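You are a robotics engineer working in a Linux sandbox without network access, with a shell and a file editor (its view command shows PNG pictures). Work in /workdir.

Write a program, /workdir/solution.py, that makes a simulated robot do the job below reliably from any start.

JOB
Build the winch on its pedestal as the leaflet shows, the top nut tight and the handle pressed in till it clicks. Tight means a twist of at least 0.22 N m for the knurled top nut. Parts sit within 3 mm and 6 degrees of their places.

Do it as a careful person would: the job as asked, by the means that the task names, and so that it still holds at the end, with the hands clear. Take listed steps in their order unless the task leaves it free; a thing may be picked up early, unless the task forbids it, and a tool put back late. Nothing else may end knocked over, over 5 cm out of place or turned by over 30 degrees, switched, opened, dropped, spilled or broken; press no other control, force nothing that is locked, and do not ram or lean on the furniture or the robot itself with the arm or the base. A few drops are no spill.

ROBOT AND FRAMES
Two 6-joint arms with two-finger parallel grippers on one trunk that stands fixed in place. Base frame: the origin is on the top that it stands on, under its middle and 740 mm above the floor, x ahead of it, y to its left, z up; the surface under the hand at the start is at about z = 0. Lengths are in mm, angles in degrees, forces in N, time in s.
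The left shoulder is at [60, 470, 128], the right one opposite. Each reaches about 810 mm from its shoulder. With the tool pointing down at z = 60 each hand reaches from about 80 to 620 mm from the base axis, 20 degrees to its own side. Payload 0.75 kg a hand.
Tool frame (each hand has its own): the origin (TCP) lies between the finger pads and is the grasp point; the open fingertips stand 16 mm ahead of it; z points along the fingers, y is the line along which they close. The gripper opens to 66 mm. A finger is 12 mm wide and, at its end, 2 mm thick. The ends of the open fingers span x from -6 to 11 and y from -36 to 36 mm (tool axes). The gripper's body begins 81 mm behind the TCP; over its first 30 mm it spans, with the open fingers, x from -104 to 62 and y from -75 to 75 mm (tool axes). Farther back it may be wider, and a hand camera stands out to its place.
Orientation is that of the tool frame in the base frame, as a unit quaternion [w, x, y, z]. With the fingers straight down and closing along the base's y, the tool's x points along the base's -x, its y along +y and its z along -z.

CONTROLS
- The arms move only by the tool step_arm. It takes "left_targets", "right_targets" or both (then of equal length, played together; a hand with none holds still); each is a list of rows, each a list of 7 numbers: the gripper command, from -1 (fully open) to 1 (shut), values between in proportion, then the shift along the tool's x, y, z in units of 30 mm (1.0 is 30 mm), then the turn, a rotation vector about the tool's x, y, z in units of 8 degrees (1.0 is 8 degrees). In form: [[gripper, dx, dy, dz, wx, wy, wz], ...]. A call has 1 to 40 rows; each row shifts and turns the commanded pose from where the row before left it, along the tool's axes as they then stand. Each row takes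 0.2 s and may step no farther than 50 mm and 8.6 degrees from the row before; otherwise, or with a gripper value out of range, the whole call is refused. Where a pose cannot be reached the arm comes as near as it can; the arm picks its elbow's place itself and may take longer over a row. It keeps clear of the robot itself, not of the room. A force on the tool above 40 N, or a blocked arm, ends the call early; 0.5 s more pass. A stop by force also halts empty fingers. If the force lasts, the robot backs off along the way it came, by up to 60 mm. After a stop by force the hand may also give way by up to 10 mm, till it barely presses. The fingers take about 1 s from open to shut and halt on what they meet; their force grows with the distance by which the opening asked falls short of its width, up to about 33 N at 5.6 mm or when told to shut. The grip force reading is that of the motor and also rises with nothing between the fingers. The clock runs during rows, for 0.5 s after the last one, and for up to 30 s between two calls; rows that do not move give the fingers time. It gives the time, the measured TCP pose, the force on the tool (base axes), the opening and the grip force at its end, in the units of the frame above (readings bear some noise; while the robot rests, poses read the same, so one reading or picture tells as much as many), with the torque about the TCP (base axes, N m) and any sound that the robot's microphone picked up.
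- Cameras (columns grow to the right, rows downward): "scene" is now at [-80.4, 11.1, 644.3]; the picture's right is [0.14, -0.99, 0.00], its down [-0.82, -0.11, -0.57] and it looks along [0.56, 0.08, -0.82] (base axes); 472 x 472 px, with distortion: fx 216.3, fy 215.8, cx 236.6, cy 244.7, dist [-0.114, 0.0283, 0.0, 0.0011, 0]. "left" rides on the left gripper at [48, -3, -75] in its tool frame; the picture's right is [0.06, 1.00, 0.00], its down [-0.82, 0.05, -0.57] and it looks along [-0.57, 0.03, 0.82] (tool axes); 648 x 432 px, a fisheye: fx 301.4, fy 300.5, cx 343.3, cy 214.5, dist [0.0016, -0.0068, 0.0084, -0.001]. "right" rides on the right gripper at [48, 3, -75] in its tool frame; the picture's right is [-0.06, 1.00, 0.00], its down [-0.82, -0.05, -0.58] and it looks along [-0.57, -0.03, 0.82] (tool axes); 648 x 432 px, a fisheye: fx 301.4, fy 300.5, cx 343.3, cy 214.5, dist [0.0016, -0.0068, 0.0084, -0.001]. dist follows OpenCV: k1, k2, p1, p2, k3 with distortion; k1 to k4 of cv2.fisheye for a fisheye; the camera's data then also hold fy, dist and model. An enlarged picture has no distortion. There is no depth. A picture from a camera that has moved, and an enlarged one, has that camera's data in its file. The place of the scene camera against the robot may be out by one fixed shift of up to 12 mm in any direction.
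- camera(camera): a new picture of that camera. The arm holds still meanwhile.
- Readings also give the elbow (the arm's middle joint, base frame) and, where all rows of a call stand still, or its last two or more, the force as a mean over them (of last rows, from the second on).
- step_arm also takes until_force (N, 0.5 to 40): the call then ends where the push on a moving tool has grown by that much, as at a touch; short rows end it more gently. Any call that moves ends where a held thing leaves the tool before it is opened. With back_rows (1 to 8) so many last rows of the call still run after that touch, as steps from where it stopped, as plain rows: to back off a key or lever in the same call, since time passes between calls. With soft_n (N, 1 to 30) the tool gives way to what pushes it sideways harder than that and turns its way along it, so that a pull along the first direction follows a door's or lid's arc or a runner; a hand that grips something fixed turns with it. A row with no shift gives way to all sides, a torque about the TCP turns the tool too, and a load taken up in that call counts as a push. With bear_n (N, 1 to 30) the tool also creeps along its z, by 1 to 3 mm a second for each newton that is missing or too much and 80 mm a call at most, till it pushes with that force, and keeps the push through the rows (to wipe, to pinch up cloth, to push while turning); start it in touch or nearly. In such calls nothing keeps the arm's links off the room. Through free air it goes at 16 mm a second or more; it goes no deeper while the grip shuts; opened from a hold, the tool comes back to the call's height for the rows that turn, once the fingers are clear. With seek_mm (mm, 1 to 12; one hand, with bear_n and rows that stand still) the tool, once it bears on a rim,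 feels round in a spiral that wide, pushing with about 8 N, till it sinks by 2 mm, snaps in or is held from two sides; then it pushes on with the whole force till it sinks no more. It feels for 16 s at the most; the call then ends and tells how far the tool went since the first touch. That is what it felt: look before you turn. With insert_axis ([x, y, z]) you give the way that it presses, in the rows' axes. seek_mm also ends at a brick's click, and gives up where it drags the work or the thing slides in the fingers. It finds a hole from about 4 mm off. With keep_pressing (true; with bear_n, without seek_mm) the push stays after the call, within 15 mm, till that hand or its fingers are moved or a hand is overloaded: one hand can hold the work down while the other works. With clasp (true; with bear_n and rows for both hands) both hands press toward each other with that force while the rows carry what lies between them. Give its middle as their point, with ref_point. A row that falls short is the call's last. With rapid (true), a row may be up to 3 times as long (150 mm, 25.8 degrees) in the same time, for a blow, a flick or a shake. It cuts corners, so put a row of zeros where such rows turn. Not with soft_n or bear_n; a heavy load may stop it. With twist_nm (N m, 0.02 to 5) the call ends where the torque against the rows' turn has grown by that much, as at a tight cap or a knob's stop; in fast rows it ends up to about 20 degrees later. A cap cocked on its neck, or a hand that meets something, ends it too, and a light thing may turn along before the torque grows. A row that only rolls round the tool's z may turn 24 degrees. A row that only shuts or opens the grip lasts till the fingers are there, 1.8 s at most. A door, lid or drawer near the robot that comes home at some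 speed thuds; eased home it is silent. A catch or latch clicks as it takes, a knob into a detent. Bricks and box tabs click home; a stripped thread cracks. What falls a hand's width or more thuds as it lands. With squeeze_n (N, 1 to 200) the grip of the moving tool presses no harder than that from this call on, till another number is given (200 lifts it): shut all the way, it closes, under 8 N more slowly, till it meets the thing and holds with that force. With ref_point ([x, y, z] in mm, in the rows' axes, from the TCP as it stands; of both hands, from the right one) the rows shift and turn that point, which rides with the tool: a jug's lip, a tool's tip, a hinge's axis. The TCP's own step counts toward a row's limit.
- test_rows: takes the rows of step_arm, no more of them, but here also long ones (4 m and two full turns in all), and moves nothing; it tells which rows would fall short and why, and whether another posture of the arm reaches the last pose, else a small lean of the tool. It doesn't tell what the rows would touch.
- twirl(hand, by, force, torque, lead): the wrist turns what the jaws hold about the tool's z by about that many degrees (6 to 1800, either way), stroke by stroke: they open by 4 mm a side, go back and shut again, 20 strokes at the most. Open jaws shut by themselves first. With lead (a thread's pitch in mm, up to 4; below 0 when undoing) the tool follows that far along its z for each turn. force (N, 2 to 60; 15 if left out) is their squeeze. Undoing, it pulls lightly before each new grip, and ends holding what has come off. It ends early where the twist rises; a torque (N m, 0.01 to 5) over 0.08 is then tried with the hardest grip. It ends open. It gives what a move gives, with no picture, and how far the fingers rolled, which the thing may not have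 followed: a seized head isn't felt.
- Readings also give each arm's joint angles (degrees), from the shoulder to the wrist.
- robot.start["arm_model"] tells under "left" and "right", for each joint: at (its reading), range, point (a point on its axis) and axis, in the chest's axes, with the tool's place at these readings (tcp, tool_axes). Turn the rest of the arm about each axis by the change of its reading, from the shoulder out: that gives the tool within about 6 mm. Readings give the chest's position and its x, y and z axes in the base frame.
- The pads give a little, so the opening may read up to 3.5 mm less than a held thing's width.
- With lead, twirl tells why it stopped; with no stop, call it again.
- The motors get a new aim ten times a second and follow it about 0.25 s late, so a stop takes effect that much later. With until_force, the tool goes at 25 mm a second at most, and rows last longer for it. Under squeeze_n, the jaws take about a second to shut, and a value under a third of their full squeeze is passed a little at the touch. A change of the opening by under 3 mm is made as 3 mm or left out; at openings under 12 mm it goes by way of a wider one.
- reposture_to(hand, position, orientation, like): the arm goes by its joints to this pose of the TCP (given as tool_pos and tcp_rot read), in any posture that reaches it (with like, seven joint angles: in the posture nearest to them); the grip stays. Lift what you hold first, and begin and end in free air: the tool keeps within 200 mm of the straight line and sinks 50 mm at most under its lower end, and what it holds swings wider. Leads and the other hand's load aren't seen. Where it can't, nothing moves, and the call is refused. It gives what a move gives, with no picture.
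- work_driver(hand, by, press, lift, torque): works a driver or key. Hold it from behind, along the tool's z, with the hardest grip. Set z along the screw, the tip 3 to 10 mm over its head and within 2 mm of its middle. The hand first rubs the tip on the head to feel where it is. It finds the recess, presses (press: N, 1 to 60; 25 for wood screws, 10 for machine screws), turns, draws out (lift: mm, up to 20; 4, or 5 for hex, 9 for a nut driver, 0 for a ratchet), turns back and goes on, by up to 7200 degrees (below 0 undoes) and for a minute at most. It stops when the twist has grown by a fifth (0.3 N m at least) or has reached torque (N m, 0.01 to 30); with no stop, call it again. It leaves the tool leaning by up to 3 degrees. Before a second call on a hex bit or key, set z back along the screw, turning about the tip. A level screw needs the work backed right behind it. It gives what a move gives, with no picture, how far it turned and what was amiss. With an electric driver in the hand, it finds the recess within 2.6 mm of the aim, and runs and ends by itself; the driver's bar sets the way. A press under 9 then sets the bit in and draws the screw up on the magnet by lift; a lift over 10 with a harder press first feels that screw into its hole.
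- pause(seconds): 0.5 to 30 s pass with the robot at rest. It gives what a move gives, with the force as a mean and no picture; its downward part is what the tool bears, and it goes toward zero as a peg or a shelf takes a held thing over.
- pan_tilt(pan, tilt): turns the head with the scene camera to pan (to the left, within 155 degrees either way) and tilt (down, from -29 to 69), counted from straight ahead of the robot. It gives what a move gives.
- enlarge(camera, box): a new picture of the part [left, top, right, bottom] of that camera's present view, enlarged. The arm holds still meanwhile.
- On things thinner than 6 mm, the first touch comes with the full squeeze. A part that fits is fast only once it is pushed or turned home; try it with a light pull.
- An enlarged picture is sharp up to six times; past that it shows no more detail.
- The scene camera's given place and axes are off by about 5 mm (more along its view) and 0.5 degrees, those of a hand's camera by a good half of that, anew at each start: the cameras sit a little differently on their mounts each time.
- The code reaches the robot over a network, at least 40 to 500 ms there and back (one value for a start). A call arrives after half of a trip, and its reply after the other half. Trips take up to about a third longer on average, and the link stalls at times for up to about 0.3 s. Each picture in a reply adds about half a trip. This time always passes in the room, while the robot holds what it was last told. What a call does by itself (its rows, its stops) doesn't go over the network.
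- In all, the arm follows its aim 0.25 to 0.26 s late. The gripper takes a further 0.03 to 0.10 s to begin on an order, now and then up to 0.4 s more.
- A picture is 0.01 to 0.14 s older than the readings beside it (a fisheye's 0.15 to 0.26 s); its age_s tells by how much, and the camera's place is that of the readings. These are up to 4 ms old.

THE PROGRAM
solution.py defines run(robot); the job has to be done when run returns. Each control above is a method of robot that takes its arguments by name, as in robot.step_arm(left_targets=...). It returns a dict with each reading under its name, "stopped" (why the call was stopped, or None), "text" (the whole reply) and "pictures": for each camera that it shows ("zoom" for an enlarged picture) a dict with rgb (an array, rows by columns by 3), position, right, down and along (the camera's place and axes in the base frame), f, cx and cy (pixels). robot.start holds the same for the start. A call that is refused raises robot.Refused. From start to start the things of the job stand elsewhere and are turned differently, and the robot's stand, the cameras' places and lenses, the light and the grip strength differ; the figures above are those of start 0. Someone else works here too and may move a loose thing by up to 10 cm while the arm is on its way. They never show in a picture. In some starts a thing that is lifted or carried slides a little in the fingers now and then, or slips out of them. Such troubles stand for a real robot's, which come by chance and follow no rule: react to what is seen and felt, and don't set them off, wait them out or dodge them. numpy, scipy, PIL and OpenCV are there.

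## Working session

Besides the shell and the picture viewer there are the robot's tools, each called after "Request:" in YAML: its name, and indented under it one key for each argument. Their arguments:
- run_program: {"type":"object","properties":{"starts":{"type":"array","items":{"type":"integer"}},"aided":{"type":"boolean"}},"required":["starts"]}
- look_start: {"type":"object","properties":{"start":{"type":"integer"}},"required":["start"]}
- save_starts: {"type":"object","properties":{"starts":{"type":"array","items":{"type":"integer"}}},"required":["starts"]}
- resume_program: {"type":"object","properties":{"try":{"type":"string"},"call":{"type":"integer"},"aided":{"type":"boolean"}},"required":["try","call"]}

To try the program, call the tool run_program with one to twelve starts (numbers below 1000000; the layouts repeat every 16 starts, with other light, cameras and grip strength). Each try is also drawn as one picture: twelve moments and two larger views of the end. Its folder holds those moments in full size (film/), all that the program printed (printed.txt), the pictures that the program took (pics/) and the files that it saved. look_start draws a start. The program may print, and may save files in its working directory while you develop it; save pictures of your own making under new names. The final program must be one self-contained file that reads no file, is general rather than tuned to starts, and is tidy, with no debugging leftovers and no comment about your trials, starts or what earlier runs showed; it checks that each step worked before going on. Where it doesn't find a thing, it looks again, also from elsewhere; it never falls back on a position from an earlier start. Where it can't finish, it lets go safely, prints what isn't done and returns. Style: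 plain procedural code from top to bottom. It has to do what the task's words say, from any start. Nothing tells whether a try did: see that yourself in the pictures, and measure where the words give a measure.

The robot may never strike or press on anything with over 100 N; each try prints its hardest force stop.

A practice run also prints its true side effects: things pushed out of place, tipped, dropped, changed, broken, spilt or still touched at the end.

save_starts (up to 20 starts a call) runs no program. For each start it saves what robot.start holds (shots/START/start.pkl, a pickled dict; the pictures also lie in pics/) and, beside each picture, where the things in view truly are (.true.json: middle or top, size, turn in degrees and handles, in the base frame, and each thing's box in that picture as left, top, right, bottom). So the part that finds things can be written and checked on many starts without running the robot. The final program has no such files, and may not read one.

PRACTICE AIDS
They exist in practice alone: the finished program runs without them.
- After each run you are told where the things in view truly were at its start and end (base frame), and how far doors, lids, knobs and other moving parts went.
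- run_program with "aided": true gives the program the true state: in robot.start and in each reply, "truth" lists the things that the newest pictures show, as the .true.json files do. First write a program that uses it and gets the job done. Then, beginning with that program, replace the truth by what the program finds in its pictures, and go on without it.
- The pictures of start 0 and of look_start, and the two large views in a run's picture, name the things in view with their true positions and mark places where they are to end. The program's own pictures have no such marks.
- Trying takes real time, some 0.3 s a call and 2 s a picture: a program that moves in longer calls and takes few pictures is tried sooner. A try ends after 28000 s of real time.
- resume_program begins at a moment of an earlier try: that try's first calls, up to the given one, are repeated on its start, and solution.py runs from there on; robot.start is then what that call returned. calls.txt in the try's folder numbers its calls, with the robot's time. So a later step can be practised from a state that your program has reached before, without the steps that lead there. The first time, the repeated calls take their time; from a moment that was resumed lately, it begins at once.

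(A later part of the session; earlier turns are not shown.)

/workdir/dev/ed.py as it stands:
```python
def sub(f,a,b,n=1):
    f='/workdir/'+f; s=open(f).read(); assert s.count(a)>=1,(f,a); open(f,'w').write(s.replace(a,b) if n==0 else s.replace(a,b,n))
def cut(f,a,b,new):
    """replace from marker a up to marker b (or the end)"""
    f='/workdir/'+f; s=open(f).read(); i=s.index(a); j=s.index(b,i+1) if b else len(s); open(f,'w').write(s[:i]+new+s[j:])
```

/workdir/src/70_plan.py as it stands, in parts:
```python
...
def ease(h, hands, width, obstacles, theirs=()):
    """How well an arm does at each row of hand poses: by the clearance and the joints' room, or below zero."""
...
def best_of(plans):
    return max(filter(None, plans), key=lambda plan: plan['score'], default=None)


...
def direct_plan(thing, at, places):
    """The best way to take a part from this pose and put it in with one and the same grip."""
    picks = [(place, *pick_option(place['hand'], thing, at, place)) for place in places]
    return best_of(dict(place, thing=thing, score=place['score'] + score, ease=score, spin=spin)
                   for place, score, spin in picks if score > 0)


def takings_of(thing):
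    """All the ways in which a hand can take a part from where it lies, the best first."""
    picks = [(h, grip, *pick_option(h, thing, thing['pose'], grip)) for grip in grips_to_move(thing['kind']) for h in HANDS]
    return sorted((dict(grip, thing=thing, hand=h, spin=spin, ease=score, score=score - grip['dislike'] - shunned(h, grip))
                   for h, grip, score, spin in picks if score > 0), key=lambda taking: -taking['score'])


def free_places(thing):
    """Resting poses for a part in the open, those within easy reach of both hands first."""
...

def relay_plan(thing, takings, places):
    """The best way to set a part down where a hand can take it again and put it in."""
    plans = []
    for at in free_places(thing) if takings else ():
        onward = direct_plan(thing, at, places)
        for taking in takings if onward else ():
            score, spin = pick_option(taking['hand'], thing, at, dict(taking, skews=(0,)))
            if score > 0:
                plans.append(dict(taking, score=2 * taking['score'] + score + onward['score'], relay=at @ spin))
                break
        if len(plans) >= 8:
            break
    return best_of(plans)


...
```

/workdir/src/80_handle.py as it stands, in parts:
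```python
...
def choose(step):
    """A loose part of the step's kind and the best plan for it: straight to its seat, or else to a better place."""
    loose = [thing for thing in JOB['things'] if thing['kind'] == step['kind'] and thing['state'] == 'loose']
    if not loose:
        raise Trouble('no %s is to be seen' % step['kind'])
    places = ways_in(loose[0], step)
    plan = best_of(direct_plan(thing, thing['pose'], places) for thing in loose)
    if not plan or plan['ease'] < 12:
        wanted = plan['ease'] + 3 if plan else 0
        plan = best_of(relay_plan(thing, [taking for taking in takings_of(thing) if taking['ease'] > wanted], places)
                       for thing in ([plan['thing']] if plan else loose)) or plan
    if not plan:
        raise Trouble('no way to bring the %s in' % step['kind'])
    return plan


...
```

```bash
cd /workdir; cat src/60_parts.py src/65_survey.py
```

```text
# ---------------------------------------------------------------- the parts' shapes

def height_of(kind):
    return max(z for _, z in KINDS[kind]['section'])


def radius_of(kind):
    return max(r for r, _ in KINDS[kind]['section'])


def grip_point(kind):
    return np.array((BALANCE, 0, 21 + 0.08 * BALANCE) if kind == 'handle' else (0, 0, height_of(kind)), float)


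def like_turns(kind, step=15):
    """The turns after which a part looks the same."""
    return np.arange(0, 360, KINDS[kind].get('alike') or step)


def toppled(kind, at):
    return kind != 'handle' and lean_of(at) > 45


def upturned(kind):
    return shift(0, 0, height_of(kind)) @ about(0, 180)


def both_sides(half):
    return np.array(half + [(x, -y) for x, y in half[::-1]], float)


def carry_edges(m, edges):
    return np.c_[carry(m, edges[:, :3]), edges[:, 3:6] @ m[:3, :3].T]


def hidden_by(kind, points, eye):
    """Which points the body of a part hides from the eye, all in the part's frame."""
    shape = KINDS[kind]
    if 'body' not in shape:
        body = np.zeros((2000, 700), np.uint8)
        cut = shape['section'] + [(0, 0)] * (shape['section'][0][0] == 0)
        cut += [(cut[-1][0] - 3, 0), (cut[-1][0] - 8, cut[0][1] - 4)] * (kind in ('drum', 'deep jaw'))
        cv2.fillPoly(body, [np.round(np.array(cut) * 10 + (0, 10)).astype(np.int32)], 1)
        shape['body'] = cv2.erode(body, np.ones((3, 3), np.uint8))
    ray = eye - points[:, :3]
    nearby = np.geomspace(0.4, 130, 30) / norm(ray, axis=1, keepdims=True)
    crossing = (np.linspace(0.5, height_of(kind) - 0.5, 12) - points[:, 2:3]) / (ray[:, 2:] + 1e-9)
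    steps = points[:, None, :3] + np.clip(np.hstack([nearby, crossing]), nearby[:, :1], 1)[..., None] * ray[:, None]
    return shape['body'][np.clip(steps[..., 2] * 10 + 10.5, 0, 1999).astype(int),
                         np.clip(norm(steps[..., :2], axis=2) * 10 + 0.5, 0, 699).astype(int)].any(1)


def pocket_edges(pockets, z):
    return [carry_edges(shift(x, y, z) @ about(2, turn), polygon(both_sides(rim), 0))
            for x, y, turn in pockets for rim in POCKET_RIMS]


def part_edges(kind, eye):
    """The edges of a part that can be seen from the eye, in the part's frame."""
    section = KINDS[kind]['section']
    if kind == 'pawl' and eye[2] < 0.5 * norm(eye[:2]):
        corners = both_sides(PAWL_SIDE)
        across = corners @ (eye[1], -eye[0])
        ends = corners[[across.argmin(), across.argmax()]]
        return np.vstack([segment((*end, 1), (*end, 13), 14) for end in ends]
                         + [segment((*ends[0], z), (*ends[1], z), 16) for z in (0, 14)])
    if kind == 'pawl':
        return np.vstack([polygon(both_sides(PAWL_TOP), 14, 0.7), polygon(both_sides(PAWL_SIDE), 13.3, 2.5)])
    if kind == 'gear':
        tooth = np.array([(12.7, -1.8, 0), (16, -0.72, 0), (16, 0.72, 0), (12.7, 1.8, 0)])
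        outline = carry(about(2, np.arange(16) * 22.5), tooth).reshape(-1, 3)[:, :2]
        return np.vstack([polygon(outline, 12, 2), circle(4.25, 12)])
    edges = [circle(r, z, count=int(max(40, 1.5 * r)) if z > 1 else 20) for r, z in section if r > 0]
    edges += [flanks(low, high, eye, int(2 + (high[1] - low[1]) / 3)) for high, low in zip(section, section[1:])
              if high[1] - low[1] > 8 + 0.5 * abs(high[0] - low[0])]
    if kind == 'knob':
        edges = edges[:2] + edges[4:]
    if kind == 'pedestal':
        edges += pocket_edges(BASE_POCKETS, POCKET_TOP) + [circle(r, BOSS_TOP, boss, 30) for boss in BOSSES for r in (9, 5.14)]
        edges += [circle(3.45, 25, 52 * about(2, a)[:2, 0], 20) for a in (0, -40, 140, 180)]
    if kind == 'drum':
        edges += pocket_edges(DRUM_POCKETS, 99)
    if kind == 'feeder':
        edges += [segment((24, s * 8, 4), (49, s * 5.3, 4), 14) for s in (-1, 1)] + [segment((56.5, -5, 8), (56.5, 5, 8), 6)]
    if kind == 'handle':
        edges.append(carry_edges(shift(KNOB, 0, 0), part_edges('knob', eye - (KNOB, 0, 0))))
        bar = np.vstack([segment(*[(x, side * half, levels[k]) for x, half, *levels in BAR], 40)
                         for side in (-1, 1) for k in (0, 1)])
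        facing = (eye - bar[:, :3] - np.outer(eye[0] - bar[:, 0], (0, 0, 0.08)))[:, 1:] * np.repeat(
            [(-1, -1), (-1, 1), (1, -1), (1, 1)], 40, axis=0)
        edges.append(bar[(facing > 0).any(1) & ~hidden_by('knob', bar[:, :3] - (KNOB, 0, 0), eye - (KNOB, 0, 0))])
    edges = np.vstack(edges)
    return edges[~hidden_by(kind, edges, eye)]


def visible_edges(thing, at, eye):
    """Those edges of a thing at this pose that no other part hides; the eye is in the thing's frame."""
    edges = part_edges(thing['kind'], eye)
    for other in [JOB['base']] + JOB['things']:
        if other is not thing and other['state'] != 'lost':
            place = inv(pose_of(other)) @ at
            if len(edges) and norm(place[:2, 3]) < 200:
                edges = edges[~hidden_by(other['kind'], carry(place, edges[:, :3]), carry(place, eye))]
    return edges


def pose_of(thing):
    return hand_pose(thing['hand']) @ ARM[thing['hand']]['holds'] if thing['state'] == 'held' else thing['pose']


def part_blocks(kind, at):
    """A part as obstacles."""
    x, y, z = at[:3, 3]
    turn = heading(at[:, 0])
    if kind == 'handle':
        balls = part_balls(kind)
        return [block(x, y, r, z + r) for (x, y, z), r in zip(carry(at, balls[:, :3]), balls[:, 3])]
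    if toppled(kind, at):
        middle = carry(at, (0, 0, height_of(kind) / 2))
        return [block(*middle[:2], radius_of(kind), middle[2] + radius_of(kind), heading(at[:, 2]), height_of(kind) / 2)]
    if kind == 'pawl':
        return [block(x, y, 4, z + 14, turn, 4.5)]
    section = KINDS[kind]['section']
    blocks = [block(x, y, r, z + top) for r, top in section
              if not any(r1 >= r and top1 >= top and (r1, top1) != (r, top) for r1, top1 in section)]
    if kind == 'drum':
        blocks += [block(*carry(at, (px, py, 0))[:2], 6.7, z + 99, turn, 4.5) for px, py, _ in DRUM_POCKETS]
    if kind == 'feeder':
        blocks.append(block(*carry(at, (38, 0, 0))[:2], 7, z + 9, turn, 13))
    return blocks


def part_balls(kind):
    """Balls that stand for a part in the hand."""
    if kind == 'handle':
        bar = [(x, 0, 21 + 0.08 * x, 10) for x in range(20, KNOB, 12)]
        return np.array([(0, 0, 8, 8), (0, 0, 17, 15)] + bar + [(KNOB, 0, z, 15) for z in range(47, 110, 12)], float)
    balls = [(*point[:3], 0) for r, z in KINDS[kind]['section'] for point in circle(r, z, count=4 + int(r / 2))]
    balls += [(0, 0, z, 8) for z in range(8, height_of(kind) - 20, 12)]
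    return np.array(balls + [(x, 0, 4, 5) for x in (30, 42, 53)] * (kind == 'feeder'), float)


def known_blocks(without=None):
    furniture = [[*carry(at, (*b[:2], 0))[:2], heading(at[:, 0]), *b[3:]] for kind, at in JOB['furniture'].items()
                 for b in FURNITURE[kind]]
    parts = [b for thing in JOB['things'] if thing is not without and thing['state'] in ('loose', 'built')
             for b in part_blocks(thing['kind'], thing['pose'])]
    bases = [block(*SHOULDER[h][:2] + ARM[h]['errors'][6:8], 112, 200) for h in HANDS]
    return JOB['fixtures'] + furniture + parts + bases + MAST


def all_obstacles(without=None):
    return known_blocks(without) + JOB['unknown']


def pedestal_blocks():
    at = JOB['pedestal']
    x, y, turn = *at[:2, 3], heading(at[:, 0])
    return ([block(x, y, 3, 20, turn, 77, 82), block(x, y, 62, 25), block(x, y, 18, 50), block(x, y, 15, POST_TOP)]
            + [block(*carry(at, (*boss, 0))[:2], 9, 37.6) for boss in BOSSES]
            + [block(*carry(at, (px, py, 0))[:2], 6.7, 37.5, turn + pt, 4.5) for px, py, pt in BASE_POCKETS])


# ---------------------------------------------------------------- measuring a part

def picture_of(h, thing, margin=12):
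    """An enlarged picture of a thing where it is thought to be."""
    r, top = radius_of(thing['kind']) + margin, height_of(thing['kind'])
    outline = np.vstack([circle(r, z, count=12) for z in (top + margin / 2, -margin / 2)])
    if thing['kind'] == 'handle':
        outline = np.vstack([outline] + [circle(r, z, (KNOB, 0), 6) for z in (30, 125)])
    if thing['kind'] == 'feeder':
        outline = np.vstack([outline, circle(margin, 5, (55, 0), 6)])
    return snap(h, carry(inv(camera_pose(h, ARM[h]['q'])) @ pose_of(thing), outline[:, :3]), 0)


def measure(pictures, thing, spread, search=0, variants=np.eye(4)[None], pivot=None, within=999):
    """A thing's pose from pictures, and the share of its edges that were met. spread is how far it may be from where
    it is thought to be, along and about its own axes; search (mm) and variants of its pose widen the first look.
    Only edges within so far of its axis count."""
    pivot = grip_point(thing['kind']) if pivot is None else pivot
    spread = np.array(spread, float)
    start = guess = pose_of(thing)

    def changed(x):
        return start @ shift(*pivot) @ pose(x) @ shift(*-np.array(pivot))

    def edges_from(eye, picture=None):
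        edges = visible_edges(thing, start, eye)
        return edges[norm(edges[:, :2], axis=1) < within]
    guesses, slides, effects = guess @ variants, [], []
    for picture in pictures if search else ():
        view = inv(picture['pose'])
        edges = edges_from(carry(inv(guess), picture['pose'][:3, 3]))
        shown = edges[uncovered(picture, pixels(picture, carry(guess, edges[:, :3])))]
        if len(shown) < 20:
            return guess, 0
        middle = shown[:, :3].mean(0)
        index, slide, _ = slide_to_match(picture, view @ guesses, shown if len(variants) == 1 else edges,
                                         search * picture['f'] / carry(view @ guess, middle)[2])
        start, guesses = guesses[index], guesses[index:index + 1]
        slides.append(slide)
        effects.append(slopes(lambda x: pixels(picture, carry(changed(x * spread), middle)), np.zeros(6))[1])
    if search:
        effect = np.vstack(effects)
        start = changed(spread * np.linalg.solve(effect.T @ effect + np.eye(6), effect.T @ np.concatenate(slides)))
    x, share, count, told = fit_edges(pictures, edges_from, lambda x, p: inv(p['pose']) @ changed(x), np.zeros(6),
                                      spread / 4, (9, 6, 4, 3, 3))
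    for p in pictures: note_fit(p, inv(p['pose']) @ changed(x), edges_from, '%s %.2f' % (thing['kind'], share))  #D
    note('measure', thing['kind'], gap(guess, changed(x), pivot), share, count)  #D
    return changed(x), share * (count >= 20)


def refined(pictures, thing, search):
    """The pose of a resting part that may be so far from where it is thought to be, and the share of its edges met."""
    alike = KINDS[thing['kind']].get('alike', 0)
    swing = min(alike / 2, 180 if search > 5 else 12)
    spread = [search, search, 3, 0.01, 0.01, 8 if alike else 0.01]
    variants = about(2, np.linspace(-swing, swing, 1 + 2 * int(swing / 3)))
    if thing['kind'] == 'handle' and thing['state'] == 'built':
        variants, spread = about(2, np.arange(-25, 25.1, 0.7)), [3, 3, 3, 2, 2, 2]
    elif thing['kind'] == 'handle' or lean_of(thing['pose']) > 3:
        variants, spread = about(2, [0]), [search, search, search, 4, 4, 4]
    best, random, middle = measure(pictures, thing, spread, search, variants), np.random.default_rng(0), shift(KNOB / 2, 0, 30)
    for size in np.linspace(1, 0.2, 24) if thing['kind'] == 'handle' and search > 6 else ():
        guess = best[0] @ middle @ pose(size * random.normal(0, (4, 4, 4, 12, 3, 3))) @ inv(middle)
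        best = max(best, measure(pictures, thing, spread, 5, inv(thing['pose']) @ guess[None]), key=lambda fit: fit[1])
    return best


# ---------------------------------------------------------------- surveying the top

def overview(h, point):
    """A picture of the top round a point as if a hand's camera looked straight down, put together from enlarged ones."""
    at = camera_pose(h, ARM[h]['q'])
    xs, ys = (np.arange(v + VIEW_REACH, v - VIEW_REACH, -1 / MAP_SCALE) for v in point[:2])
    total, weights = np.zeros((len(xs), len(ys), 3), np.float32), np.zeros((len(xs), len(ys), 1), np.float32)
    for rows, columns in itertools.product((slice(len(xs) // 2 + 20), slice(len(xs) // 2 - 20, None)), repeat=2):
        picture = snap(h, carry(inv(at), [(xs[rows][i], ys[columns][j], 0) for i in (0, -1) for j in (0, -1)]), 0)
        free = np.uint8(uncovered(picture, np.dstack(np.meshgrid(*map(np.arange, picture['rgb'].shape[1::-1]))), 1))
        layers = np.dstack([picture['rgb'], np.minimum(cv2.distanceTransform(free, cv2.DIST_L1, 3), 30)]).astype(np.float32)
        layers = top_view(picture, layers, xs[rows], ys[columns], 0)
        total[rows, columns] += layers[..., :3] * layers[..., 3:]
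        weights[rows, columns] += layers[..., 3:]
    x, y, z = at[:3, 3]
    return dict(rgb=np.uint8(total / np.maximum(weights, 1e-6) + 0.5), fingers=np.uint8(weights[..., 0] < 1), camera=h,
                pose=shift(x, y, z) @ about(2, -90) @ about(0, 180), f=z * MAP_SCALE,
                cx=(ys[0] - y) * MAP_SCALE, cy=(xs[0] - x) * MAP_SCALE)


def tour(lookouts):
    """Overviews of the top round some points, each by the nearer hand."""
    views = []
    for x, y in lookouts:
        h = 'left' if y > 0 else 'right'
        try:
            park(OTHER[h])
            face(h, np.array([x, y, 0]), (460,), (85, 75, 65, 55))
        except Trouble:
            continue
        views.append(overview(h, (x, y)))
    return views


def colour_map(view, colour):
    """How much each pixel of an overview looks like a colour, from 0 to 255."""
    if colour not in view:
        level = tones(dict(view))
        mat = (view['fingers'] == 0) & (level[..., 1] < -0.08)
        usual = np.median(level[mat], 0) if mat.any() else np.zeros(3, np.float32)
        mat = np.float32(mat & (norm((level - usual)[..., 1:], axis=2) < 0.1))[..., None]
        level -= (cv2.blur(level * mat, (91, 91)) + 1e-3 * usual) / (cv2.blur(mat, (91, 91))[..., None] + 1e-3)
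        for name, (mean, spread) in COLOURS.items():
            unlike = 1 - np.exp(-0.5 * (((level - np.float32(mean)) / np.float32(spread)) ** 2).sum(2))
            view[name] = np.uint8(255 * (unlike if name == 'not mat' else 1 - unlike ** 2))
    return view[colour]


def cropped(view, points):
    """The part of an overview round some points."""
    spots = pixels(view, points)
    (left, top), (right, bottom) = np.clip([spots.min(0) - 50, spots.max(0) + 50], 0, None).astype(int)
    return dict(view, rgb=view['rgb'][top:bottom, left:right], fingers=view['fingers'][top:bottom, left:right],
                cx=view['cx'] - left, cy=view['cy'] - top)


def outline_of(kind, grow):
    """The outline of a piece of furniture, grown by so much, as pairs of points at its foot and top."""
    if kind == 'leaflet':
        points = carry(about(1, -63), polygon(both_sides([(-grow, 210 + grow), (99, 210 + grow)]), 0, 8)[:, :3])
        return np.stack([points[points[:, 2] < 80]] * 2, 1)
    blocks = np.array(FURNITURE[kind], float)
    halves = blocks[:, 3:5] + 0.85 * blocks[:, 5:6]
    pairs = np.vstack([np.stack([polygon(b[:2] + (half + grow) * both_sides([(1, 1), (-1, 1)]), z, 10)[:, :3]
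                                 for z in (0, b[6])], 1) for b, half in zip(blocks, halves) if half[1] > 5])
    return pairs[((abs(pairs[:, :1, :2] - blocks[:, :2]) - halves).max(2).min(1) > 3) | (grow < 0)]


def pattern_of(kind, lying):
    """Where a thing shows a colour and where it shows none: the colour, a weight, and rows of points of which the least
    coloured counts."""
    if kind in FURNITURE:
        colour = 'white' if kind == 'leaflet' else 'wood'
        return [(colour, 1, outline_of(kind, -3).reshape(-1, 1, 3)), (colour, -1, outline_of(kind, 4))]
    if kind == 'handle':
        knob = np.vstack([circle(10, z, (KNOB, 0), 4) for z in (48, 60, 80, 100, 115)])[:, None, :3]
        bar = np.array([[(x, 0, 21 + 0.08 * x)] for x in range(20, 180, 16)] + [[(x, 0, z)] for x in (-9, 9) for z in (8, 22)])
        beside = np.array([[(x, 18 * s, 21 + 0.08 * x), (x, 0, 21 + 0.08 * x + 16 * s), (x, 0, 21 + 0.08 * x - 16 * s)]
                           for x in (40, 90, 140) for s in (-1, 1)] + [[(-22, 0, 22)] * 3])
        return [('red', 0.6, knob), ('steel', 0.5, bar), ('steel', -0.3, beside),
                ('red', -0.2, np.array([[(KNOB, 0, 130)], [(KNOB, 0, 30)]]))]
    (colour, *rings), radius, height = PAINT[kind], radius_of(kind), height_of(kind)
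    if lying:
        box = both_sides([(1, 1), (-1, 1)])
        inside, outside = (carry(shift(0, 0, height / 2) @ about(0, 90), polygon(box * size, 0, height / 4)[:, :3])
                           for size in ((radius / 2, height / 2 - 2), (radius + 3, height / 2 + 3)))
        return [(colour, 1, inside[:, None]), ('not mat', -1, outside[:, None])]
    if kind == 'pawl':
        inside, outside = (polygon(both_sides(PAWL_TOP) * size, 14, 4)[:, None, :3] for size in ((0.8, 0.5), (1.3, 1.9)))
        return [(colour, 1, inside), ('not mat', -1, outside)]
    inside = [circle(r, z, count=12) for r, z in rings] + [segment((28, 0, 4), (50, 0, 4))] * (kind == 'feeder')
    outside = [circle(radius + 3, z, count=12)[:, :3] for z in (height * (kind == 'pin'), height)]
    return [(colour, 1, np.vstack(inside)[:, None, :3]), ('not mat', -1, np.stack(outside, 1))]


def grounded(kind, poses):
    """Poses raised or lowered till the part just touches the top."""
    balls = part_balls(kind)
    return shift(0, 0, (balls[:, 3] - carry(poses, balls[:, :3])[..., 2]).max(-1)) @ poses


def ways_to_rest(kind, lying):
    turns = about(2, np.arange(0, 360, 6 if kind in FURNITURE else 15))
    if kind == 'handle':
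        rolls, pitches = np.meshgrid(np.arange(-180, 180, 15), np.arange(-15, 16, 7.5))
        return grounded(kind, (turns[:, None, None] @ about(1, pitches) @ about(0, rolls)).reshape(-1, 4, 4))
    if lying:
        return grounded(kind, turns @ about(0, 90))
    return turns if kind in ('pawl', 'feeder', *FURNITURE) else turns[:1]


def colour_match(views, pattern, poses):
    """How well the free parts of some overviews show a thing's pattern at each of these poses."""
    if len(poses) > 2000:
        return np.concatenate([colour_match(views, pattern, half) for half in np.array_split(poses, 2)])
    total = 0
    for colour, weight, points in pattern:
        places = carry(poses, points.reshape(-1, 3))
        value, count = 0.002, 0.01
        for view in views:
            spots = pixels(view, places)
            free = sample(view['free'], spots)
            value, count = value + free * sample(colour_map(view, colour), spots) / 255, count + free
        total = total + weight * (value / count).reshape(len(poses), len(points), -1).min(2).mean(1)
    return total


def likely_poses(view, others, kind, lying, count):
    """The poses in which a thing's pattern best matches an overview, and some others with it, each with its match."""
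    pattern, rests, random = pattern_of(kind, lying), ways_to_rest(kind, lying), np.random.default_rng(0)
    colour, _, points = pattern[0]
    marks = np.vstack([points[::3, 0] for *_, points in pattern])
    freedom = np.array([1, 1, *[0.7 * (kind == 'handle')] * 3, 60 / np.ptp(marks)])
    rows, columns = np.nonzero((colour_map(view, colour) * view['free'])[::3, ::3] > 150)
    if not len(rows):
        return []
    spots = random.integers(len(rows), size=min(3 * len(rows) * len(rests), 20000))
    rests = random.choice(rests, len(spots))
    eye, anchors = view['pose'][:3, 3], carry(rests, random.choice(points, len(spots)))[:, 0]
    rays = np.c_[view['cy'] - 3 * rows[spots], view['cx'] - 3 * columns[spots]] / view['f']
    poses = shift(*(eye[:2] + rays * (eye[2] - anchors[:, 2:]) - anchors[:, :2]).T, 0) @ rests
    poses = poses[np.argsort(-colour_match([view], pattern, poses))[:1000]]
    matches = colour_match([view] + others, pattern, poses)
    poses, found = poses[np.argsort(-matches)[:(matches > 0.2).sum()]], []
    while len(poses) and len(found) < count:
        best = poses[0]
        for size in (12, 8, 6, 4, 4, 3, 3, 2, 2, 1, 0.5)[6 * (np.ptp(marks) < 150):]:
            x, y, z, *angles = size * freedom[:, None] * random.normal(size=(6, 100)) * (np.arange(100) > 0)
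            middle = shift(*carry(best, marks.mean(0)))
            tries = shift(x, y, z) @ middle @ about(0, angles[0]) @ about(1, angles[1]) @ about(2, angles[2]) @ inv(middle) @ best
            matches = colour_match([view] + others, pattern, tries)
            best = tries[matches.argmax()]
        found.append((matches.max(), best))
        for done in (poses[0], best):
            poses = poses[norm(carry(poses, marks.mean(0)) - carry(done, marks.mean(0)), axis=1) > 15]
    return found


def free_pixels(view, blocks):
    """The pixels of an overview that neither the fingers nor these obstacles cover."""
    free = np.zeros_like(view['fingers'])
    cv2.fillConvexPoly(free, pixels(view, WORK_AREA).astype(np.int32), 1)
    free = np.pad((free > view['fingers'])[1:-1, 1:-1], 1).astype(np.uint8)
    for x, y, turn, length, width, radius, top in blocks:
        rim = circle(radius + 2, 0, count=16)[:, :3]
        rim += np.sign(rim) * (length, width, 0)
        outline = carry(shift(x, y, np.array([0, min(top, 0.8 * view['pose'][2, 3])])) @ about(2, turn), rim)
        cv2.fillConvexPoly(free, cv2.convexHull(pixels(view, outline.reshape(-1, 3)).astype(np.int32)), 0)
    return free


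def strange_pixels(view):
    """The free pixels of an overview that show something big which is not the mat."""
    other = np.uint8(colour_map(view, 'not mat') > 180) & view['free']
    return cv2.morphologyEx(other, cv2.MORPH_OPEN, np.ones((int(45 * MAP_SCALE),) * 2, np.uint8))


def missing(kind):
    if kind in FURNITURE:
        return kind not in JOB['furniture']
    return sum(thing['kind'] == kind and thing['state'] == 'lost' for thing in JOB['things'])


def sightings_of(views, kind):
    """Where some overviews may show a thing of a kind, each with its merit: by the colours, for a part by its edges too,
    and more if a second overview agrees."""
    long, guesses, found = kind in ('handle', *FURNITURE), [], []
    for view in views:
        others = [other for other in views if other is not view and long]
        for lying in (False, True)[kind == 'spindle':1 + (kind in ('pin', 'pawl', 'cage', 'spindle'))]:
            guesses += [(*guess, view) for guess in likely_poses(view, others, kind, lying, 1 + missing(kind))]
    if long:
        return [(match + 0.3 * (kind in FURNITURE), kind, at) for match, at, _ in guesses]
    guesses = sorted(guesses, key=lambda guess: -guess[0])[:8 + 6 * missing(kind)]
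    if kind in IN_RACK and 'rack' in JOB['furniture']:
        guesses += [(0.7, JOB['furniture']['rack'] @ shift(0, y, z) @ about(0, roll), view)
                    for y, z, roll in IN_RACK[kind] for view in views]
    for match, at, view in guesses:
        points = carry(at, part_balls(kind)[:, :3])
        if uncovered(view, pixels(view, points)).mean() > 0.7:
            at, share = refined([cropped(view, points)], dict(kind=kind, pose=at, state='loose'), 6)
            note('guess', kind, at[:3, 3], lean_of(at), match, share)  #D
            found.append(((match + share) / 2, at, view))
    agreeing = [[second for second, place, other in found if other is not view and norm((place - at)[:3, 3]) < 10]
                for _, at, view in found]
    return [(0.6 * merit + 0.4 * min(max(seconds + [merit - 0.15]), merit), kind, at)
            for (merit, at, _), seconds in zip(found, agreeing)]


def recognise(views, least):
    """Notes those of the missing things that some overviews show. What is seen best has the first claim to its place."""
    for group in BIGGEST_FIRST:
        for view in views if any(missing(kind) for kind in group) else ():
            view['free'] = free_pixels(view, known_blocks() * ('handle' not in group))
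            if group in BIGGEST_FIRST[-2:]:
                view['free'] &= 1 - cv2.dilate(strange_pixels(view), np.ones((int(30 * MAP_SCALE),) * 2, np.uint8))
        finds, claimed = [find for kind in group if missing(kind) for find in sightings_of(views, kind)], []
        finds = [(merit - 0.15 * sum(kind == name and norm((at - place)[:2, 3]) < 8 for name, place in JOB['not there']), kind, at)
                 for merit, kind, at in finds]
        for merit, kind, at in sorted(finds, key=lambda find: -find[0]):
            if merit > least and kind in FURNITURE:
                JOB['furniture'].setdefault(kind, at)
            elif merit > least and missing(kind):
                middle = carry(at, (0, 0, height_of(kind) / 2))
                if all(norm((middle - other)[:2]) > radius + 8 for other, radius in claimed):
                    note('find', kind, middle, lean_of(at), merit)  #D
                    claimed.append((middle, max(radius_of(kind), 15 * toppled(kind, at))))
                    thing = next(thing for thing in JOB['things'] if thing['kind'] == kind and thing['state'] == 'lost')
                    thing.update(pose=at, state='loose')
                    thing['merit'] = merit  #D


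def strange_blocks(views):
    """Obstacles for the places where every overview that takes them in shows something big and unknown."""
    cells = np.array([(x, y, 0) for x in range(200, 780, 30) for y in range(-560, 700, 30)], float)
    seen = strange = 0
    for view in views:
        view['free'], spots = free_pixels(view, known_blocks()), pixels(view, cells[None])
        seen, strange = seen + sample(view['free'], spots)[0], strange + sample(strange_pixels(view), spots)[0]
    return [block(x, y, 25, 200) for x, y, _ in cells[(seen > 0) & (strange == seen)]]


def unsurveyed(height, far):
    """Obstacles for a top that has not been looked over: what lies on it, and what may stand beyond far."""
    return [block(300, 0, 5, height, 0, 600, 800), block(far + 250, 0, 5, 280, 0, 250, 800)]


def survey(first=()):
    """Looks for the parts that are missing: round some first points, all over the top, then from other places."""
    views = []
    for lookouts, least in [(first, 0.62), (LOOKOUTS, 0.6), (LOOKOUTS + (-70, 90), 0.55), (LOOKOUTS + (60, -90), 0.5)]:
        if len(lookouts) and any(thing['state'] == 'lost' for thing in JOB['things']):
            views += tour(lookouts)
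            recognise(views, least)
            note_views(views)  #D
    return views
```

```bash
cd /workdir; cat src/50_calibrate.py src/55_pedestal.py; cat dev/debug.py dev/lg.sh t/aid.py; cat dev/st.py
```

```text
# ---------------------------------------------------------------- learning where the hands truly are

def finger_mask(picture):
    """The pixels that the camera's own fingers may cover."""
    mask = np.zeros(picture['rgb'].shape[:2], np.uint8)
    if picture['camera'] in ARM:
        arm = ARM[picture['camera']]
        for side in (-1, 1):
            corners = [(x, side * (picture['width'] / 2 + y), z) for x, y, z in
                       ((-1.9, 0, 16), (8.1, 0, 16), (8.1, 1.5, 16), (-24, 6, -45), (22, 6, -45), (22, 26, -45), (-24, 26, -45),
                        (19, 4, -66), (19, 26, -66))]
            points = np.array([np.linspace(a, b, 8) for a, b in itertools.combinations(corners, 2)]).reshape(-1, 3)
            spots = np.clip(project(picture, carry(inv(arm['eye']), points)), -5000, 5000)
            cv2.fillConvexPoly(mask, cv2.convexHull(spots.astype(np.int32)), 1)
        size = 3 + 2 * int(picture['f'] * arm['eye_doubt'] / 100)
        mask = cv2.dilate(mask, np.ones((size, size), np.uint8))
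    return mask


def pedestal_edges(eye, picture=None):
    plate = np.array([(79.6, 84.6, 19.2), (-79.6, 84.6, 19.2), (-79.6, -84.6, 19.2), (79.6, -84.6, 19.2)])
    edges = [segment(a, b, 20) for a, b in zip(plate, np.roll(plate, -1, 0)) if (eye - (a + b) / 2)[:2] @ (a + b)[:2] < 0]
    edges += [circle(3.45, 20.5, (x, y), 14) for x in (-67, 67) for y in (-72, 72)]
    edges += [circle(3.45, 25, 52 * about(2, a)[:2, 0], 14) for a in (0, -40, 140, 180)]
    edges += [circle(61.9, 24.4, count=50), flanks((15, 85), (15, 165), eye, 14), flanks((18, 28), (18, 47), eye, 3)]
    edges += [circle(radius, 37.6, boss, 13) for boss in BOSSES for radius in (9, 5.14)]
    if eye[2] > POST_TOP + 30:
        edges += [circle(13.73, POST_TOP, count=20), circle(9.65, POST_TOP, count=20), circle(8.39, 181.5, count=20)]
    edges = np.vstack(edges)
    return edges[~behind(edges, eye, 14.4, 20, 175) & ~behind(edges, eye, 17.5, 20, 49)]


def viewing_poses(h, target, width, distances, elevations, rolls=24, azimuths=18):
    """Reachable and clear joint readings from which a hand's camera looks at a point."""
    d, e, a, r = (v.ravel() for v in np.meshgrid(distances, elevations, np.arange(azimuths) * 360 / azimuths,
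                                                 np.arange(rolls) * 360 / rolls))
    cameras = shift(*target) @ about(2, a) @ about(1, -90 - e) @ about(2, r) @ shift(0, 0, -d) @ about(0, -8)
    q = joints_for(h, cameras @ inv(ARM[h]['eye']))
    q = q[joint_room(q) > 6]
    q = q[np.linspace(0, len(q) - 1, min(len(q), 400)).astype(int)]
    return q[clearance(h, q, width, all_obstacles(), ARM[h]['load']) > 30]


def sight_pedestal(h):
    """Finds the pedestal in a new picture and improves the arm's model by it."""
    arm = ARM[h]
    seen = inv(camera_pose(h, arm['q'])) @ JOB['pedestal']
    edges = pedestal_edges(inv(seen)[:3, 3])
    effect = slopes(lambda e: gap(seen, inv(camera_pose(h, arm['q'], e)) @ JOB['pedestal'], (0, 0, 50)), arm['errors'])[1]
    doubt = np.sqrt(np.diag(effect @ inv(arm['knowledge']) @ effect.T))
    angle = (2.2 * norm(doubt[:2]) + 3) / norm(seen[:3, 3])
    picture = snap(h, carry(seen, edges[:, :3]), 8 + 300 * angle)
    seen = inv(picture['pose']) @ JOB['pedestal']
    middle = carry(seen, edges[:, :3].mean(0))
    rolls = np.linspace(-1, 1, 1 + 2 * int(doubt[5] + 0.5)) * 2 * doubt[5] * (doubt[5] >= 0.5)
    guesses = [pose(np.r_[0, 0, 0, middle / norm(middle) * roll]) @ seen for roll in rolls]
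    index, slide, _ = slide_to_match(picture, guesses, edges, min(angle * picture['f'], 150))
    axis = np.cross(middle, middle + np.r_[slide * middle[2] / picture['f'], 0]) / (middle @ middle)
    seen = pose(np.r_[0, 0, 0, np.degrees(axis)]) @ guesses[index]
    x, share, count, told = fit_edges([picture], pedestal_edges, lambda x, _: nudged(seen, x, (0, 0, 50)), np.zeros(6),
                                      [15] * 3 + [3] * 3, (12, 8, 5, 4, 3))
    note('sight', h, doubt, slide, x, share, count)  #D
    note_fit(picture, nudged(seen, x, (0, 0, 50)), pedestal_edges)  #D
    if share < 0.5 or count < 150:
        return False
    spread = 9 * inv(told + 1e-3 * np.eye(6)) + np.diag([0.15, 0.15, 0.3, 0.1, 0.1, 0.1]) ** 2
    arm['sightings'].append((picture['q'], nudged(seen, x, (0, 0, 50)), np.linalg.cholesky(inv(spread)).T))
    fit_arm(h)
    return True


def fit_arm(h):
    """The errors of an arm's readings that best explain all its sightings of the pedestal."""
    arm = ARM[h]
    q, seen, weight = (np.array(v) for v in zip(*arm['sightings']))

    def misses(errors):
        expected = inv(camera_pose(h, q, errors)) @ JOB['pedestal']
        turned = Rotation.from_matrix((expected @ inv(seen))[:, :3, :3]).as_rotvec(degrees=True)
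        off = np.c_[carry(expected, (0, 0, 50)) - carry(seen, (0, 0, 50)), turned]
        return np.r_[np.einsum('nij,nj->ni', weight, off).ravel(), errors / ERROR_SPREAD]
    result = least_squares(misses, arm['errors'], loss='soft_l1', f_scale=2.0)
    arm['errors'], arm['knowledge'] = result.x, result.jac.T @ result.jac + 0.2 * np.diag(ERROR_SPREAD ** -2.0)
    note('arm', h, result.x, np.sqrt(np.mean(result.fun ** 2)))  #D


def calibrate(h):
    """The joint readings are degrees off. Pictures of the pedestal from the most telling postures show by how much."""
    arm = ARM[h]
    centre = carry(JOB['pedestal'], (0, 0, 60))
    options = viewing_poses(h, centre, 66, (240, 310, 400), (35, 50, 65, 80), 12, 12)
    effects = []
    for q in options:
        seen = inv(camera_pose(h, q)) @ JOB['pedestal']
        effect = slopes(lambda e: gap(seen, inv(camera_pose(h, q, e)) @ JOB['pedestal'], (0, 0, 50)), arm['errors'])[1]
        effects.append(effect / np.array([0.3, 0.3, 0.7, 0.25, 0.25, 0.15])[:, None])
    effects = np.array(effects)
    worth = np.zeros(len(options))
    for attempt in range(20):
        if len(arm['sightings']) >= 11:
            return
        gain = np.linalg.slogdet(np.eye(6) + effects @ inv(arm['knowledge']) @ effects.transpose(0, 2, 1))[1]
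        best = (gain * (1 - abs(options - arm['q']).max(1) / 700) + worth).argmax()
        worth[best] = -1e3
        travel(h, options[best])
        sight_pedestal(h)
    if len(arm['sightings']) < 7:
        raise Trouble('the %s camera does not see the pedestal well' % h)


def finger_edges(eye, picture):
    half = picture['width'] / 2
    return np.vstack([segment((a[0], s * (half + a[1]), a[2]), (b[0], s * (half + b[1]), b[2]), count)[1:last]
                      for s in (-1, 1) for a, b, count, last in (((8.1, -0.1, 16), (-1.9, -0.1, 15.9), 14, 13),
                                                                 ((-1.9, -0.1, 15.9), (-18.35, 4.5, -30), 30, 20),
                                                                 ((8.1, 1.5, 16), (15.75, 16, -20), 24, 14))])


def sight_fingers(h):
    """The hand's pose in its camera's frame, from pictures of the fingers at three openings, and how well that fits."""
    seen, pictures = inv(ARM[h]['mount']), []
    for width in (14, 40, 66):
        set_fingers(h, width)
        picture = snap(h, carry(seen, [(0, width / 2 + 12, 20), (0, -width / 2 - 12, 20), (10, 0, -10)]), 20)
        pictures.append(dict(picture, fingers=np.zeros(picture['rgb'].shape[:2], np.uint8)))
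    picture, guesses = pictures[1], shift(*np.outer(seen[:3, 3], np.linspace(-0.15, 0.15, 31))) @ seen
    index, slide, _ = slide_to_match(picture, guesses, finger_edges(None, picture), 0.12 * picture['f'])
    seen = shift(*slide * guesses[index, 2, 3] / picture['f'], 0) @ guesses[index]
    x, share, _, _ = fit_edges(pictures, finger_edges, lambda x, _: nudged(seen, x), np.zeros(6), [4] * 3 + [0.15] * 3,
                               (20, 14, 9, 6, 4, 3))
    note('fingers', h, six_of(ARM[h]['mount'] @ nudged(seen, x)), share)  #D
    for picture in pictures: note_fit(picture, nudged(seen, x), finger_edges)  #D
    return nudged(seen, x), share


def find_fingers(h):
    """Finds the camera's seat on the hand, against other backgrounds if need be."""
    sightings = [sight_fingers(h)]
    while sightings[-1][1] < 0.7 and len(sightings) < 5:
        options = viewing_poses(h, JOB['pedestal'][:3, 3], 66, (380,), (70,))
        travel(h, options[len(sightings) * len(options) // 5])
        sightings.append(sight_fingers(h))
    seen, share = max(sightings, key=lambda sighting: sighting[1])
    if share < 0.5:
        raise Trouble('the %s camera does not see its fingers well' % h)
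    ARM[h].update(eye=inv(seen), eye_doubt=0.8)


def wake_up(robot):
    JOB.clear()
    JOB.update(robot=robot, lens=robot.start['pictures'], fixtures=[], furniture={}, unknown=[], tried=[], clicked=False,
               things=[dict(kind=step['kind'], state='lost', pose=np.eye(4)) for step in STEPS])
    JOB['not there'] = []
    for h in HANDS:
        ARM[h] = dict(errors=np.zeros(15), knowledge=np.diag(ERROR_SPREAD ** -2.0), sightings=[], grip=-1.0,
                      thing=None, load=None, weight=0, bias=np.zeros(6), adrift=True, eye_doubt=7)
    take_readings(robot.start)
    for h, arm in ARM.items():
        arm['mount'] = arm['eye'] = inv(arm['tool']) @ given_pose(JOB['lens'][h])
        arm['aim'] = arm['q'] + droop(h, arm['q'])[0]


# ---------------------------------------------------------------- finding the pedestal

def top_view(picture, image, xs, ys, z):
    """An image of a picture as seen straight from above on the level z, with rows along x and columns along y."""
    points = np.dstack(np.broadcast_arrays(xs[:, None], ys[None], z))
    return sample(image, pixels(picture, points.reshape(-1, 3)).reshape(len(xs), len(ys), 2))


def find_pedestal():
    """Looks for an orange patch on the mat that has the pedestal's edges."""
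    xs, ys = np.arange(0, 800, 5.0), np.arange(-600, 600, 5.0)
    for pan, tilt in HEAD_POSES:
        JOB['robot'].pan_tilt(pan=pan, tilt=tilt)
        whole = JOB['lens']['scene'] = snap('scene')
        orange = np.float32(top_view(whole, tones(whole), xs, ys, 20)[..., 1] > 0.15)
        patch = 2 * cv2.blur(orange, (29, 29)) - 3 * cv2.blur(orange, (57, 57))
        for attempt in range(3):
            i, j = np.unravel_index(patch.argmax(), patch.shape)
            patch[max(i - 20, 0):i + 20, max(j - 20, 0):j + 20] = -9
            guess = inv(whole['pose']) @ shift(xs[i], ys[j], 0)
            picture = snap('scene', carry(guess, np.vstack([circle(135, 20), circle(40, POST_TOP)])[:, :3]), 0)
            guess = inv(picture['pose']) @ shift(xs[i], ys[j], 0)
            guesses = guess @ about(2, np.arange(-90, 90, 2.5))
            edges = pedestal_edges(inv(guess)[:3, 3])
            index, slide, _ = slide_to_match(picture, guesses, edges, 35 * picture['f'] / guess[2, 3])
            seen = shift(*slide * guess[2, 3] / picture['f'], 0) @ guesses[index]
            x, share, count, _ = fit_edges([picture], pedestal_edges, lambda x, _: nudged(seen, x), np.zeros(6),
                                           [10] * 3 + [1] * 3, (10, 7, 5, 4, 3))
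            note_fit(picture, nudged(seen, x), pedestal_edges, '%.2f' % share)  #D
            found = picture['pose'] @ nudged(seen, x)
            note('pedestal', xs[i], ys[j], slide, six_of(found), share, count)  #D
            if share > 0.5 and lean_of(found) < 4 and abs(found[2, 3]) < 35:
                JOB['pedestal'] = shift(*found[:2, 3], 0) @ about(2, wrap(2 * heading(found[:, 0])) / 2)
                JOB['base'] = dict(kind='pedestal', pose=JOB['pedestal'], state='built')
                JOB['fixtures'] = pedestal_blocks()
                return
    raise Trouble('the pedestal is not to be seen')


import numpy as np, pickle, time, os, sys, cv2
np.set_printoptions(precision=2,suppress=True,linewidth=220)
DBG={'pics':[],'log':None,'t':0,'n':0,'truth':None,'calls':0,'keep':False,'fits':0}
def _sol():
    f=sys._getframe(2)
    return f.f_globals
def note(*a):
    if a[0]=='TROUBLE': DBG.setdefault('troubles',[]).append('%d %s'%(DBG['t'],a[1][:50]))
    if DBG['log'] is None: DBG['log']=open('log.txt','a'); DBG['t0']=time.time()
    print('[%4d %4.0f p%d]'%(DBG['t'],time.time()-DBG['t0'],DBG['n']),*[np.round(x,2) if isinstance(x,(float,np.floating)) else x for x in a],file=DBG['log'],flush=True)
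def note_call(h,reply):
    DBG['t']=reply['time_s']; DBG['calls']+=1
    if reply['stopped']: note('STOPPED',h,reply['stopped'])
    for l in reply['text'].split('\n'):
        if l and not l.startswith(('time_s','left_','right_','chest ','head pan','left joints allow','right joints allow','stops so far','stopped in')): note('TEXT',l[:400])
def note_settle(h,k,miss):
    DBG['settle']=(k,miss)
    if DBG.get('verbose'): note('  settle',k,miss)
def note_picture(p,reply):
    p['n']=DBG['n']; DBG['n']+=1
    if reply.get('truth'): DBG['truth']=reply['truth']; p['truth']=reply['truth']
    os.makedirs('fit',exist_ok=True); cv2.imwrite('fit/%03d_raw.jpg'%p['n'],p['rgb'][:,:,::-1],[cv2.IMWRITE_JPEG_QUALITY,92])
    if DBG['keep']:
        os.makedirs('pk',exist_ok=True); pickle.dump(p,open('pk/%03d.pkl'%p['n'],'wb'))
def note_fit(p,seen,edges_from,tag=''):
    g=sys._getframe(1).f_globals
    if not DBG.get('draw',True) or 'n' not in p: return
    E=edges_from(np.linalg.inv(seen)[:3,3],p); u=g['project'](p,g['carry'](seen,E[:,:3])); ok=g['uncovered'](p,u)
    im=p.setdefault('drawn',(255*(p['rgb']/255.)**.7).astype(np.uint8)[:,:,::-1].copy())
    for x,k in zip(u,ok):
        if np.abs(x).max()<5000: cv2.circle(im,(int(x[0]*16),int(x[1]*16)),14,(255,0,255) if k else (0,0,255),-1,cv2.LINE_AA,4)
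    if 'n' not in p: return
    cv2.putText(im,'%d %s'%(p['n'],tag),(3,16),0,0.6,(0,255,255),1,cv2.LINE_AA)
    os.makedirs('fit',exist_ok=True); cv2.imwrite('fit/%03d.jpg'%p['n'],im,[cv2.IMWRITE_JPEG_QUALITY,90])
def note_plan(thing,plan):
    g=plan['grip']; lean=np.degrees(np.arctan2(g[2,0],-g[2,2]))
    note('PLAN',thing['kind'],thing['pose'][:3,3],plan['hand'],'lean %.0f score %.1f'%(lean,plan['score']),{k:float(v) for k,v in plan.items() if k in('angle','seat_spin','release')},plan['relay'][:2,3] if 'relay' in plan else '')
def note_creep(h,change,moved,bias):
    if DBG.get('verbose'): note('    creep',change,moved,bias)
def note_views(views):
    pickle.dump(([{k:(x.round().astype(np.uint8) if k=='rgb' else x) for k,x in v.items() if k in('rgb','fingers','camera','pose','f','cx','cy')} for v in views],sys._getframe(1).f_globals['JOB']['robot'].start.get('truth')),open('views.pkl' if not os.path.exists('step00.pkl') else 'views_%d.pkl'%DBG['t'],'wb'))
def note_state(name):
    g=sys._getframe(1).f_globals
    if name=='trouble': name+='%d'%DBG['t']
    note('STATE',name,'t=%.2f'%DBG['t'])
    pickle.dump(({h:dict(a,reply=None) for h,a in g['ARM'].items()},{k:v for k,v in g['JOB'].items() if k not in('robot','hook')},DBG['t']),open(name+'.pkl','wb'))
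def note_end():
    note_state_g=sys._getframe(1).f_globals; J=note_state_g['JOB']
    note('END',J['done']); print('done',J['done'],'real %.0f s'%(time.time()-DBG['t0']),'troubles',DBG.get('troubles',[]))

def note_keep(p,yes):
    if yes: os.makedirs('pk',exist_ok=True); pickle.dump({k:v for k,v in p.items() if k!='drawn'},open('pk/%03d.pkl'%p['n'],'wb'))
#!/bin/sh
# lg.sh RUN START FROM TO [all]   (at most 70 lines)
f=/workdir/runs/$(printf %03d $1)_start$2/log.txt
if [ -z "$5" ]; then X="guess|sight|arm |  press|  slide|measure|  push|stops so far|at grip|\] over|\] find"; else X="guess|sight|arm |stops so far"; fi
grep '^\[' $f | grep -v -E "$X" | awk -v a=$3 -v b=$4 '{s=$0; sub(/^\[ */,"",s); split(s,p," "); if (p[1]+0>=a && p[1]+0<=b) print}' | cut -c1-170 | head -${N:-70}
NAMES={'gear pin':'pin','drum washer':'washer','roller cage':'cage','stripper ring':'ring','feeder arm':'feeder','knurled top nut':'nut'}
def truth_pedestal(robot):
    tr={t['name']:t for t in robot.start['truth']}
    ped=np.round((np.array(tr['drum washer']['centre'])+[-115,304,0]-[330,0,0])/50)*50+[330,0,0]
    JOB['pedestal']=shift(ped[0],ped[1],0); x,y=ped[:2]
    JOB['fixtures']=pedestal_blocks()+[block(x+335,y+6,5,270,0,95,215),block(-40,0,60,700),block(60,470,90,170),block(60,-470,90,170),block(300,0,5,120,0,600,800)]
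    return ped
def truth_things(truth):
    JOB['things']=[]
    for t in truth:
        k=NAMES.get(t['name'],t['name'])
        if k in KINDS:
            M=shift(t['centre'][0],t['centre'][1],t['foot_top_z'][0])@about(2,t['yaw'])
            if k=='feeder': M=M@about(2,-90)@shift(-17,0,0)
            JOB['things'].append(dict(kind=k,pose=M,state='loose'))
        elif 'handle' in k: JOB['fixtures'].append(block(*t['centre'][:2],18,t['foot_top_z'][1],t['yaw'],100))
    x,y=JOB['pedestal'][:2,3]+(115,-304)
    JOB['fixtures']+=[block(x,y+114,1,17,0,27,69),block(x,y,1,6,0,27,45),block(x,y+13,1,12,0,27,3),block(x,y-10,1,12,0,27,3),block(x,y+159,16,40)]
def show_truth(robot,h,names):
    T=robot.camera(camera=h).get('truth')
    for t in T:
        if NAMES.get(t['name'],t['name']) in names and norm(np.array(t['centre'][:2])-JOB['pedestal'][:2,3])<100: note('TRUTH',t['name'],np.array(t['centre'])-JOB['pedestal'][:3,3],t['yaw'],t['tilt'],t['foot_top_z'])
def save_state(name='state.pkl'):
    pickle.dump(({h:dict(ARM[h],reply=None) for h in HANDS},{k:v for k,v in JOB.items() if k not in('robot','hook')},DBG['t']),open(name,'wb'))
def load_state(robot,path):
    A,J,_=pickle.load(open(path,'rb')); JOB.update(J,robot=robot)
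    JOB.setdefault('tried',[])
    for h in HANDS: ARM[h]=dict(dict(thing=None,weight=0,bias=np.zeros(6)),**A[h])
    for t in JOB['things']: t.setdefault('step',dict(on='pedestal'))
    if 'left_tool_pos' in robot.start: take_readings(robot.start)
def quick_start(robot,path):
    """no calibration: take it from an earlier run of the same start"""
    wake_up(robot); truth_pedestal(robot); JOB['base']=dict(kind='pedestal',pose=JOB['pedestal'],state='built')
    for h in HANDS: park(h)
    A,J,_=pickle.load(open(path,'rb')); JOB.update(J,robot=robot); JOB['fixtures']+=[block(60,470,90,170),block(60,-470,90,170)]
    for h in HANDS: ARM[h].update({k:A[h][k] for k in('errors','knowledge','sightings','eye','eye_doubt','mount')})
def refresh(robot,kind):
    """aided stand-in for re-finding"""
    for tilt,pan in ((58,0),(58,40),(58,-40)):
        robot.pan_tilt(pan=pan,tilt=tilt)
        for t in robot.camera(camera='scene')['truth']:
            if NAMES.get(t['name'],t['name'])==kind:
                th=[x for x in JOB['things'] if x['kind']==kind and x['state']!='built'][0]
                note('REFRESH',t)
                M=shift(*t['centre'][:2],0)@about(2,t['yaw'])
                if kind=='feeder': M=M@about(2,-90)@shift(-17,0,0)
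                th.update(pose=M,state='loose'); return
"""exec this, then load(run,start,name): offline planning state"""
import sys,os,glob,pickle; sys.path.insert(0,'/workdir/dev')
os.makedirs('/tmp/off',exist_ok=True); os.chdir('/tmp/off')
import lib; from lib import *
def load(run,start,name):
    A,J,t=pickle.load(open('/workdir/runs/%03d_start%s/%s.pkl'%(run,start,name),'rb'))
    ARM.clear(); ARM.update(A); JOB.clear(); JOB.update(J); return t
def things(kind): return [t for t in JOB['things'] if t['kind']==kind]
def plan_picture(extra=(),name='/workdir/v/a.png',s=1.2):
    im=np.full((int(900*s),int(1300*s),3),255,np.uint8)
    P=lambda p:np.c_[(700-p[:,1])*s,(800-p[:,0])*s].astype(np.int32)
    for b in sorted(list(all_obstacles())+list(extra),key=lambda b:b[6]):
        x,y,turn,l,w,r,top=b
        rim=circle(max(r,.1),0,count=24)[:,:3]; rim+=np.sign(rim)*(l,w,0)
        c=int(max(0,230-top*1.1)); q=P(carry(shift(x,y,0)@about(2,turn),rim))
        cv2.fillConvexPoly(im,q,(c,c,255) if any(b is u for u in JOB['unknown']) else (c,c,c)); cv2.polylines(im,[q],True,(0,0,0))
    for t in JOB['things']:
        if t['state']=='loose': cv2.putText(im,t['kind'],tuple(map(int,P(t['pose'][None,:3,3])[0]+(8,-8))),0,0.5,(200,0,0),1,cv2.LINE_AA)
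    cv2.imwrite(name,im)
RUNOF={0:40,1:39,2:38,3:38,4:40,5:39,6:40,7:40,8:40,9:40,10:40,11:40,12:41,13:41,14:41,15:41}
def at_step(n,k,keep=None):
    """layout n as it would be before step k; keep: index among things of the part that is to remain loose"""
    load(RUNOF[n],n,'step00'); JOB['tried']=[]; JOB.setdefault('not there',[])
    for h in HANDS: ARM[h].update(q=PARK_POSTURE.copy(),aim=PARK_POSTURE.copy(),width=66)
    for s in STEPS[:k]:
        t=[t for i,t in enumerate(JOB['things']) if t['kind']==s['kind'] and t['state']=='loose' and i!=keep][0]
        t.update(pose=seat_of(s)@shift(0,0,-6*(s['kind']=='nut')),state='built',step=s)
def views_of(run,n,name='views'):
    V,T=pickle.load(open('/workdir/runs/%03d_start%d/%s.pkl'%(run,n,name),'rb')); return V
```

```bash
cd /workdir; python - <<'E'
import sys; sys.path.insert(0,'dev')
from ed import *
sub('src/70_plan.py','''def relay_plan(thing, takings, places):
    """The best way to set a part down where a hand can take it again and put it in."""
    plans = []
    for at in free_places(thing) if takings else ():
        onward = direct_plan(thing, at, places)
        for taking in takings if onward else ():''','''def relay_plan(thing, places, least):
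    """The best way to set a part down where a hand can take it again and put it in, both times with some least ease."""
    takings, plans = [taking for taking in takings_of(thing) if taking['ease'] > least], []
    for at in free_places(thing) if takings else ():
        onward = direct_plan(thing, at, places)
        for taking in takings if onward and onward['ease'] > least else ():''')
sub('src/80_handle.py','''    if not plan or plan['ease'] < 12:
        wanted = plan['ease'] + 3 if plan else 0
        plan = best_of(relay_plan(thing, [taking for taking in takings_of(thing) if taking['ease'] > wanted], places)
                       for thing in ([plan['thing']] if plan else loose)) or plan
    if not plan:
''','''    if plan and plan['ease'] < 12:
        return relay_plan(plan['thing'], places, plan['ease'] + 3) or plan
    plan = plan or best_of(relay_plan(thing, places, 0) for thing in loose)
    if not plan:
''')
E
python build.py; OMP_NUM_THREADS=1 timeout 500 python dev/dry.py 0 4 2>&1 | tail -30
```

```text
2197 lines
4 done 20 t 1330 cpu 125 relays ['washer', 'pawl', 'handle'] []
```

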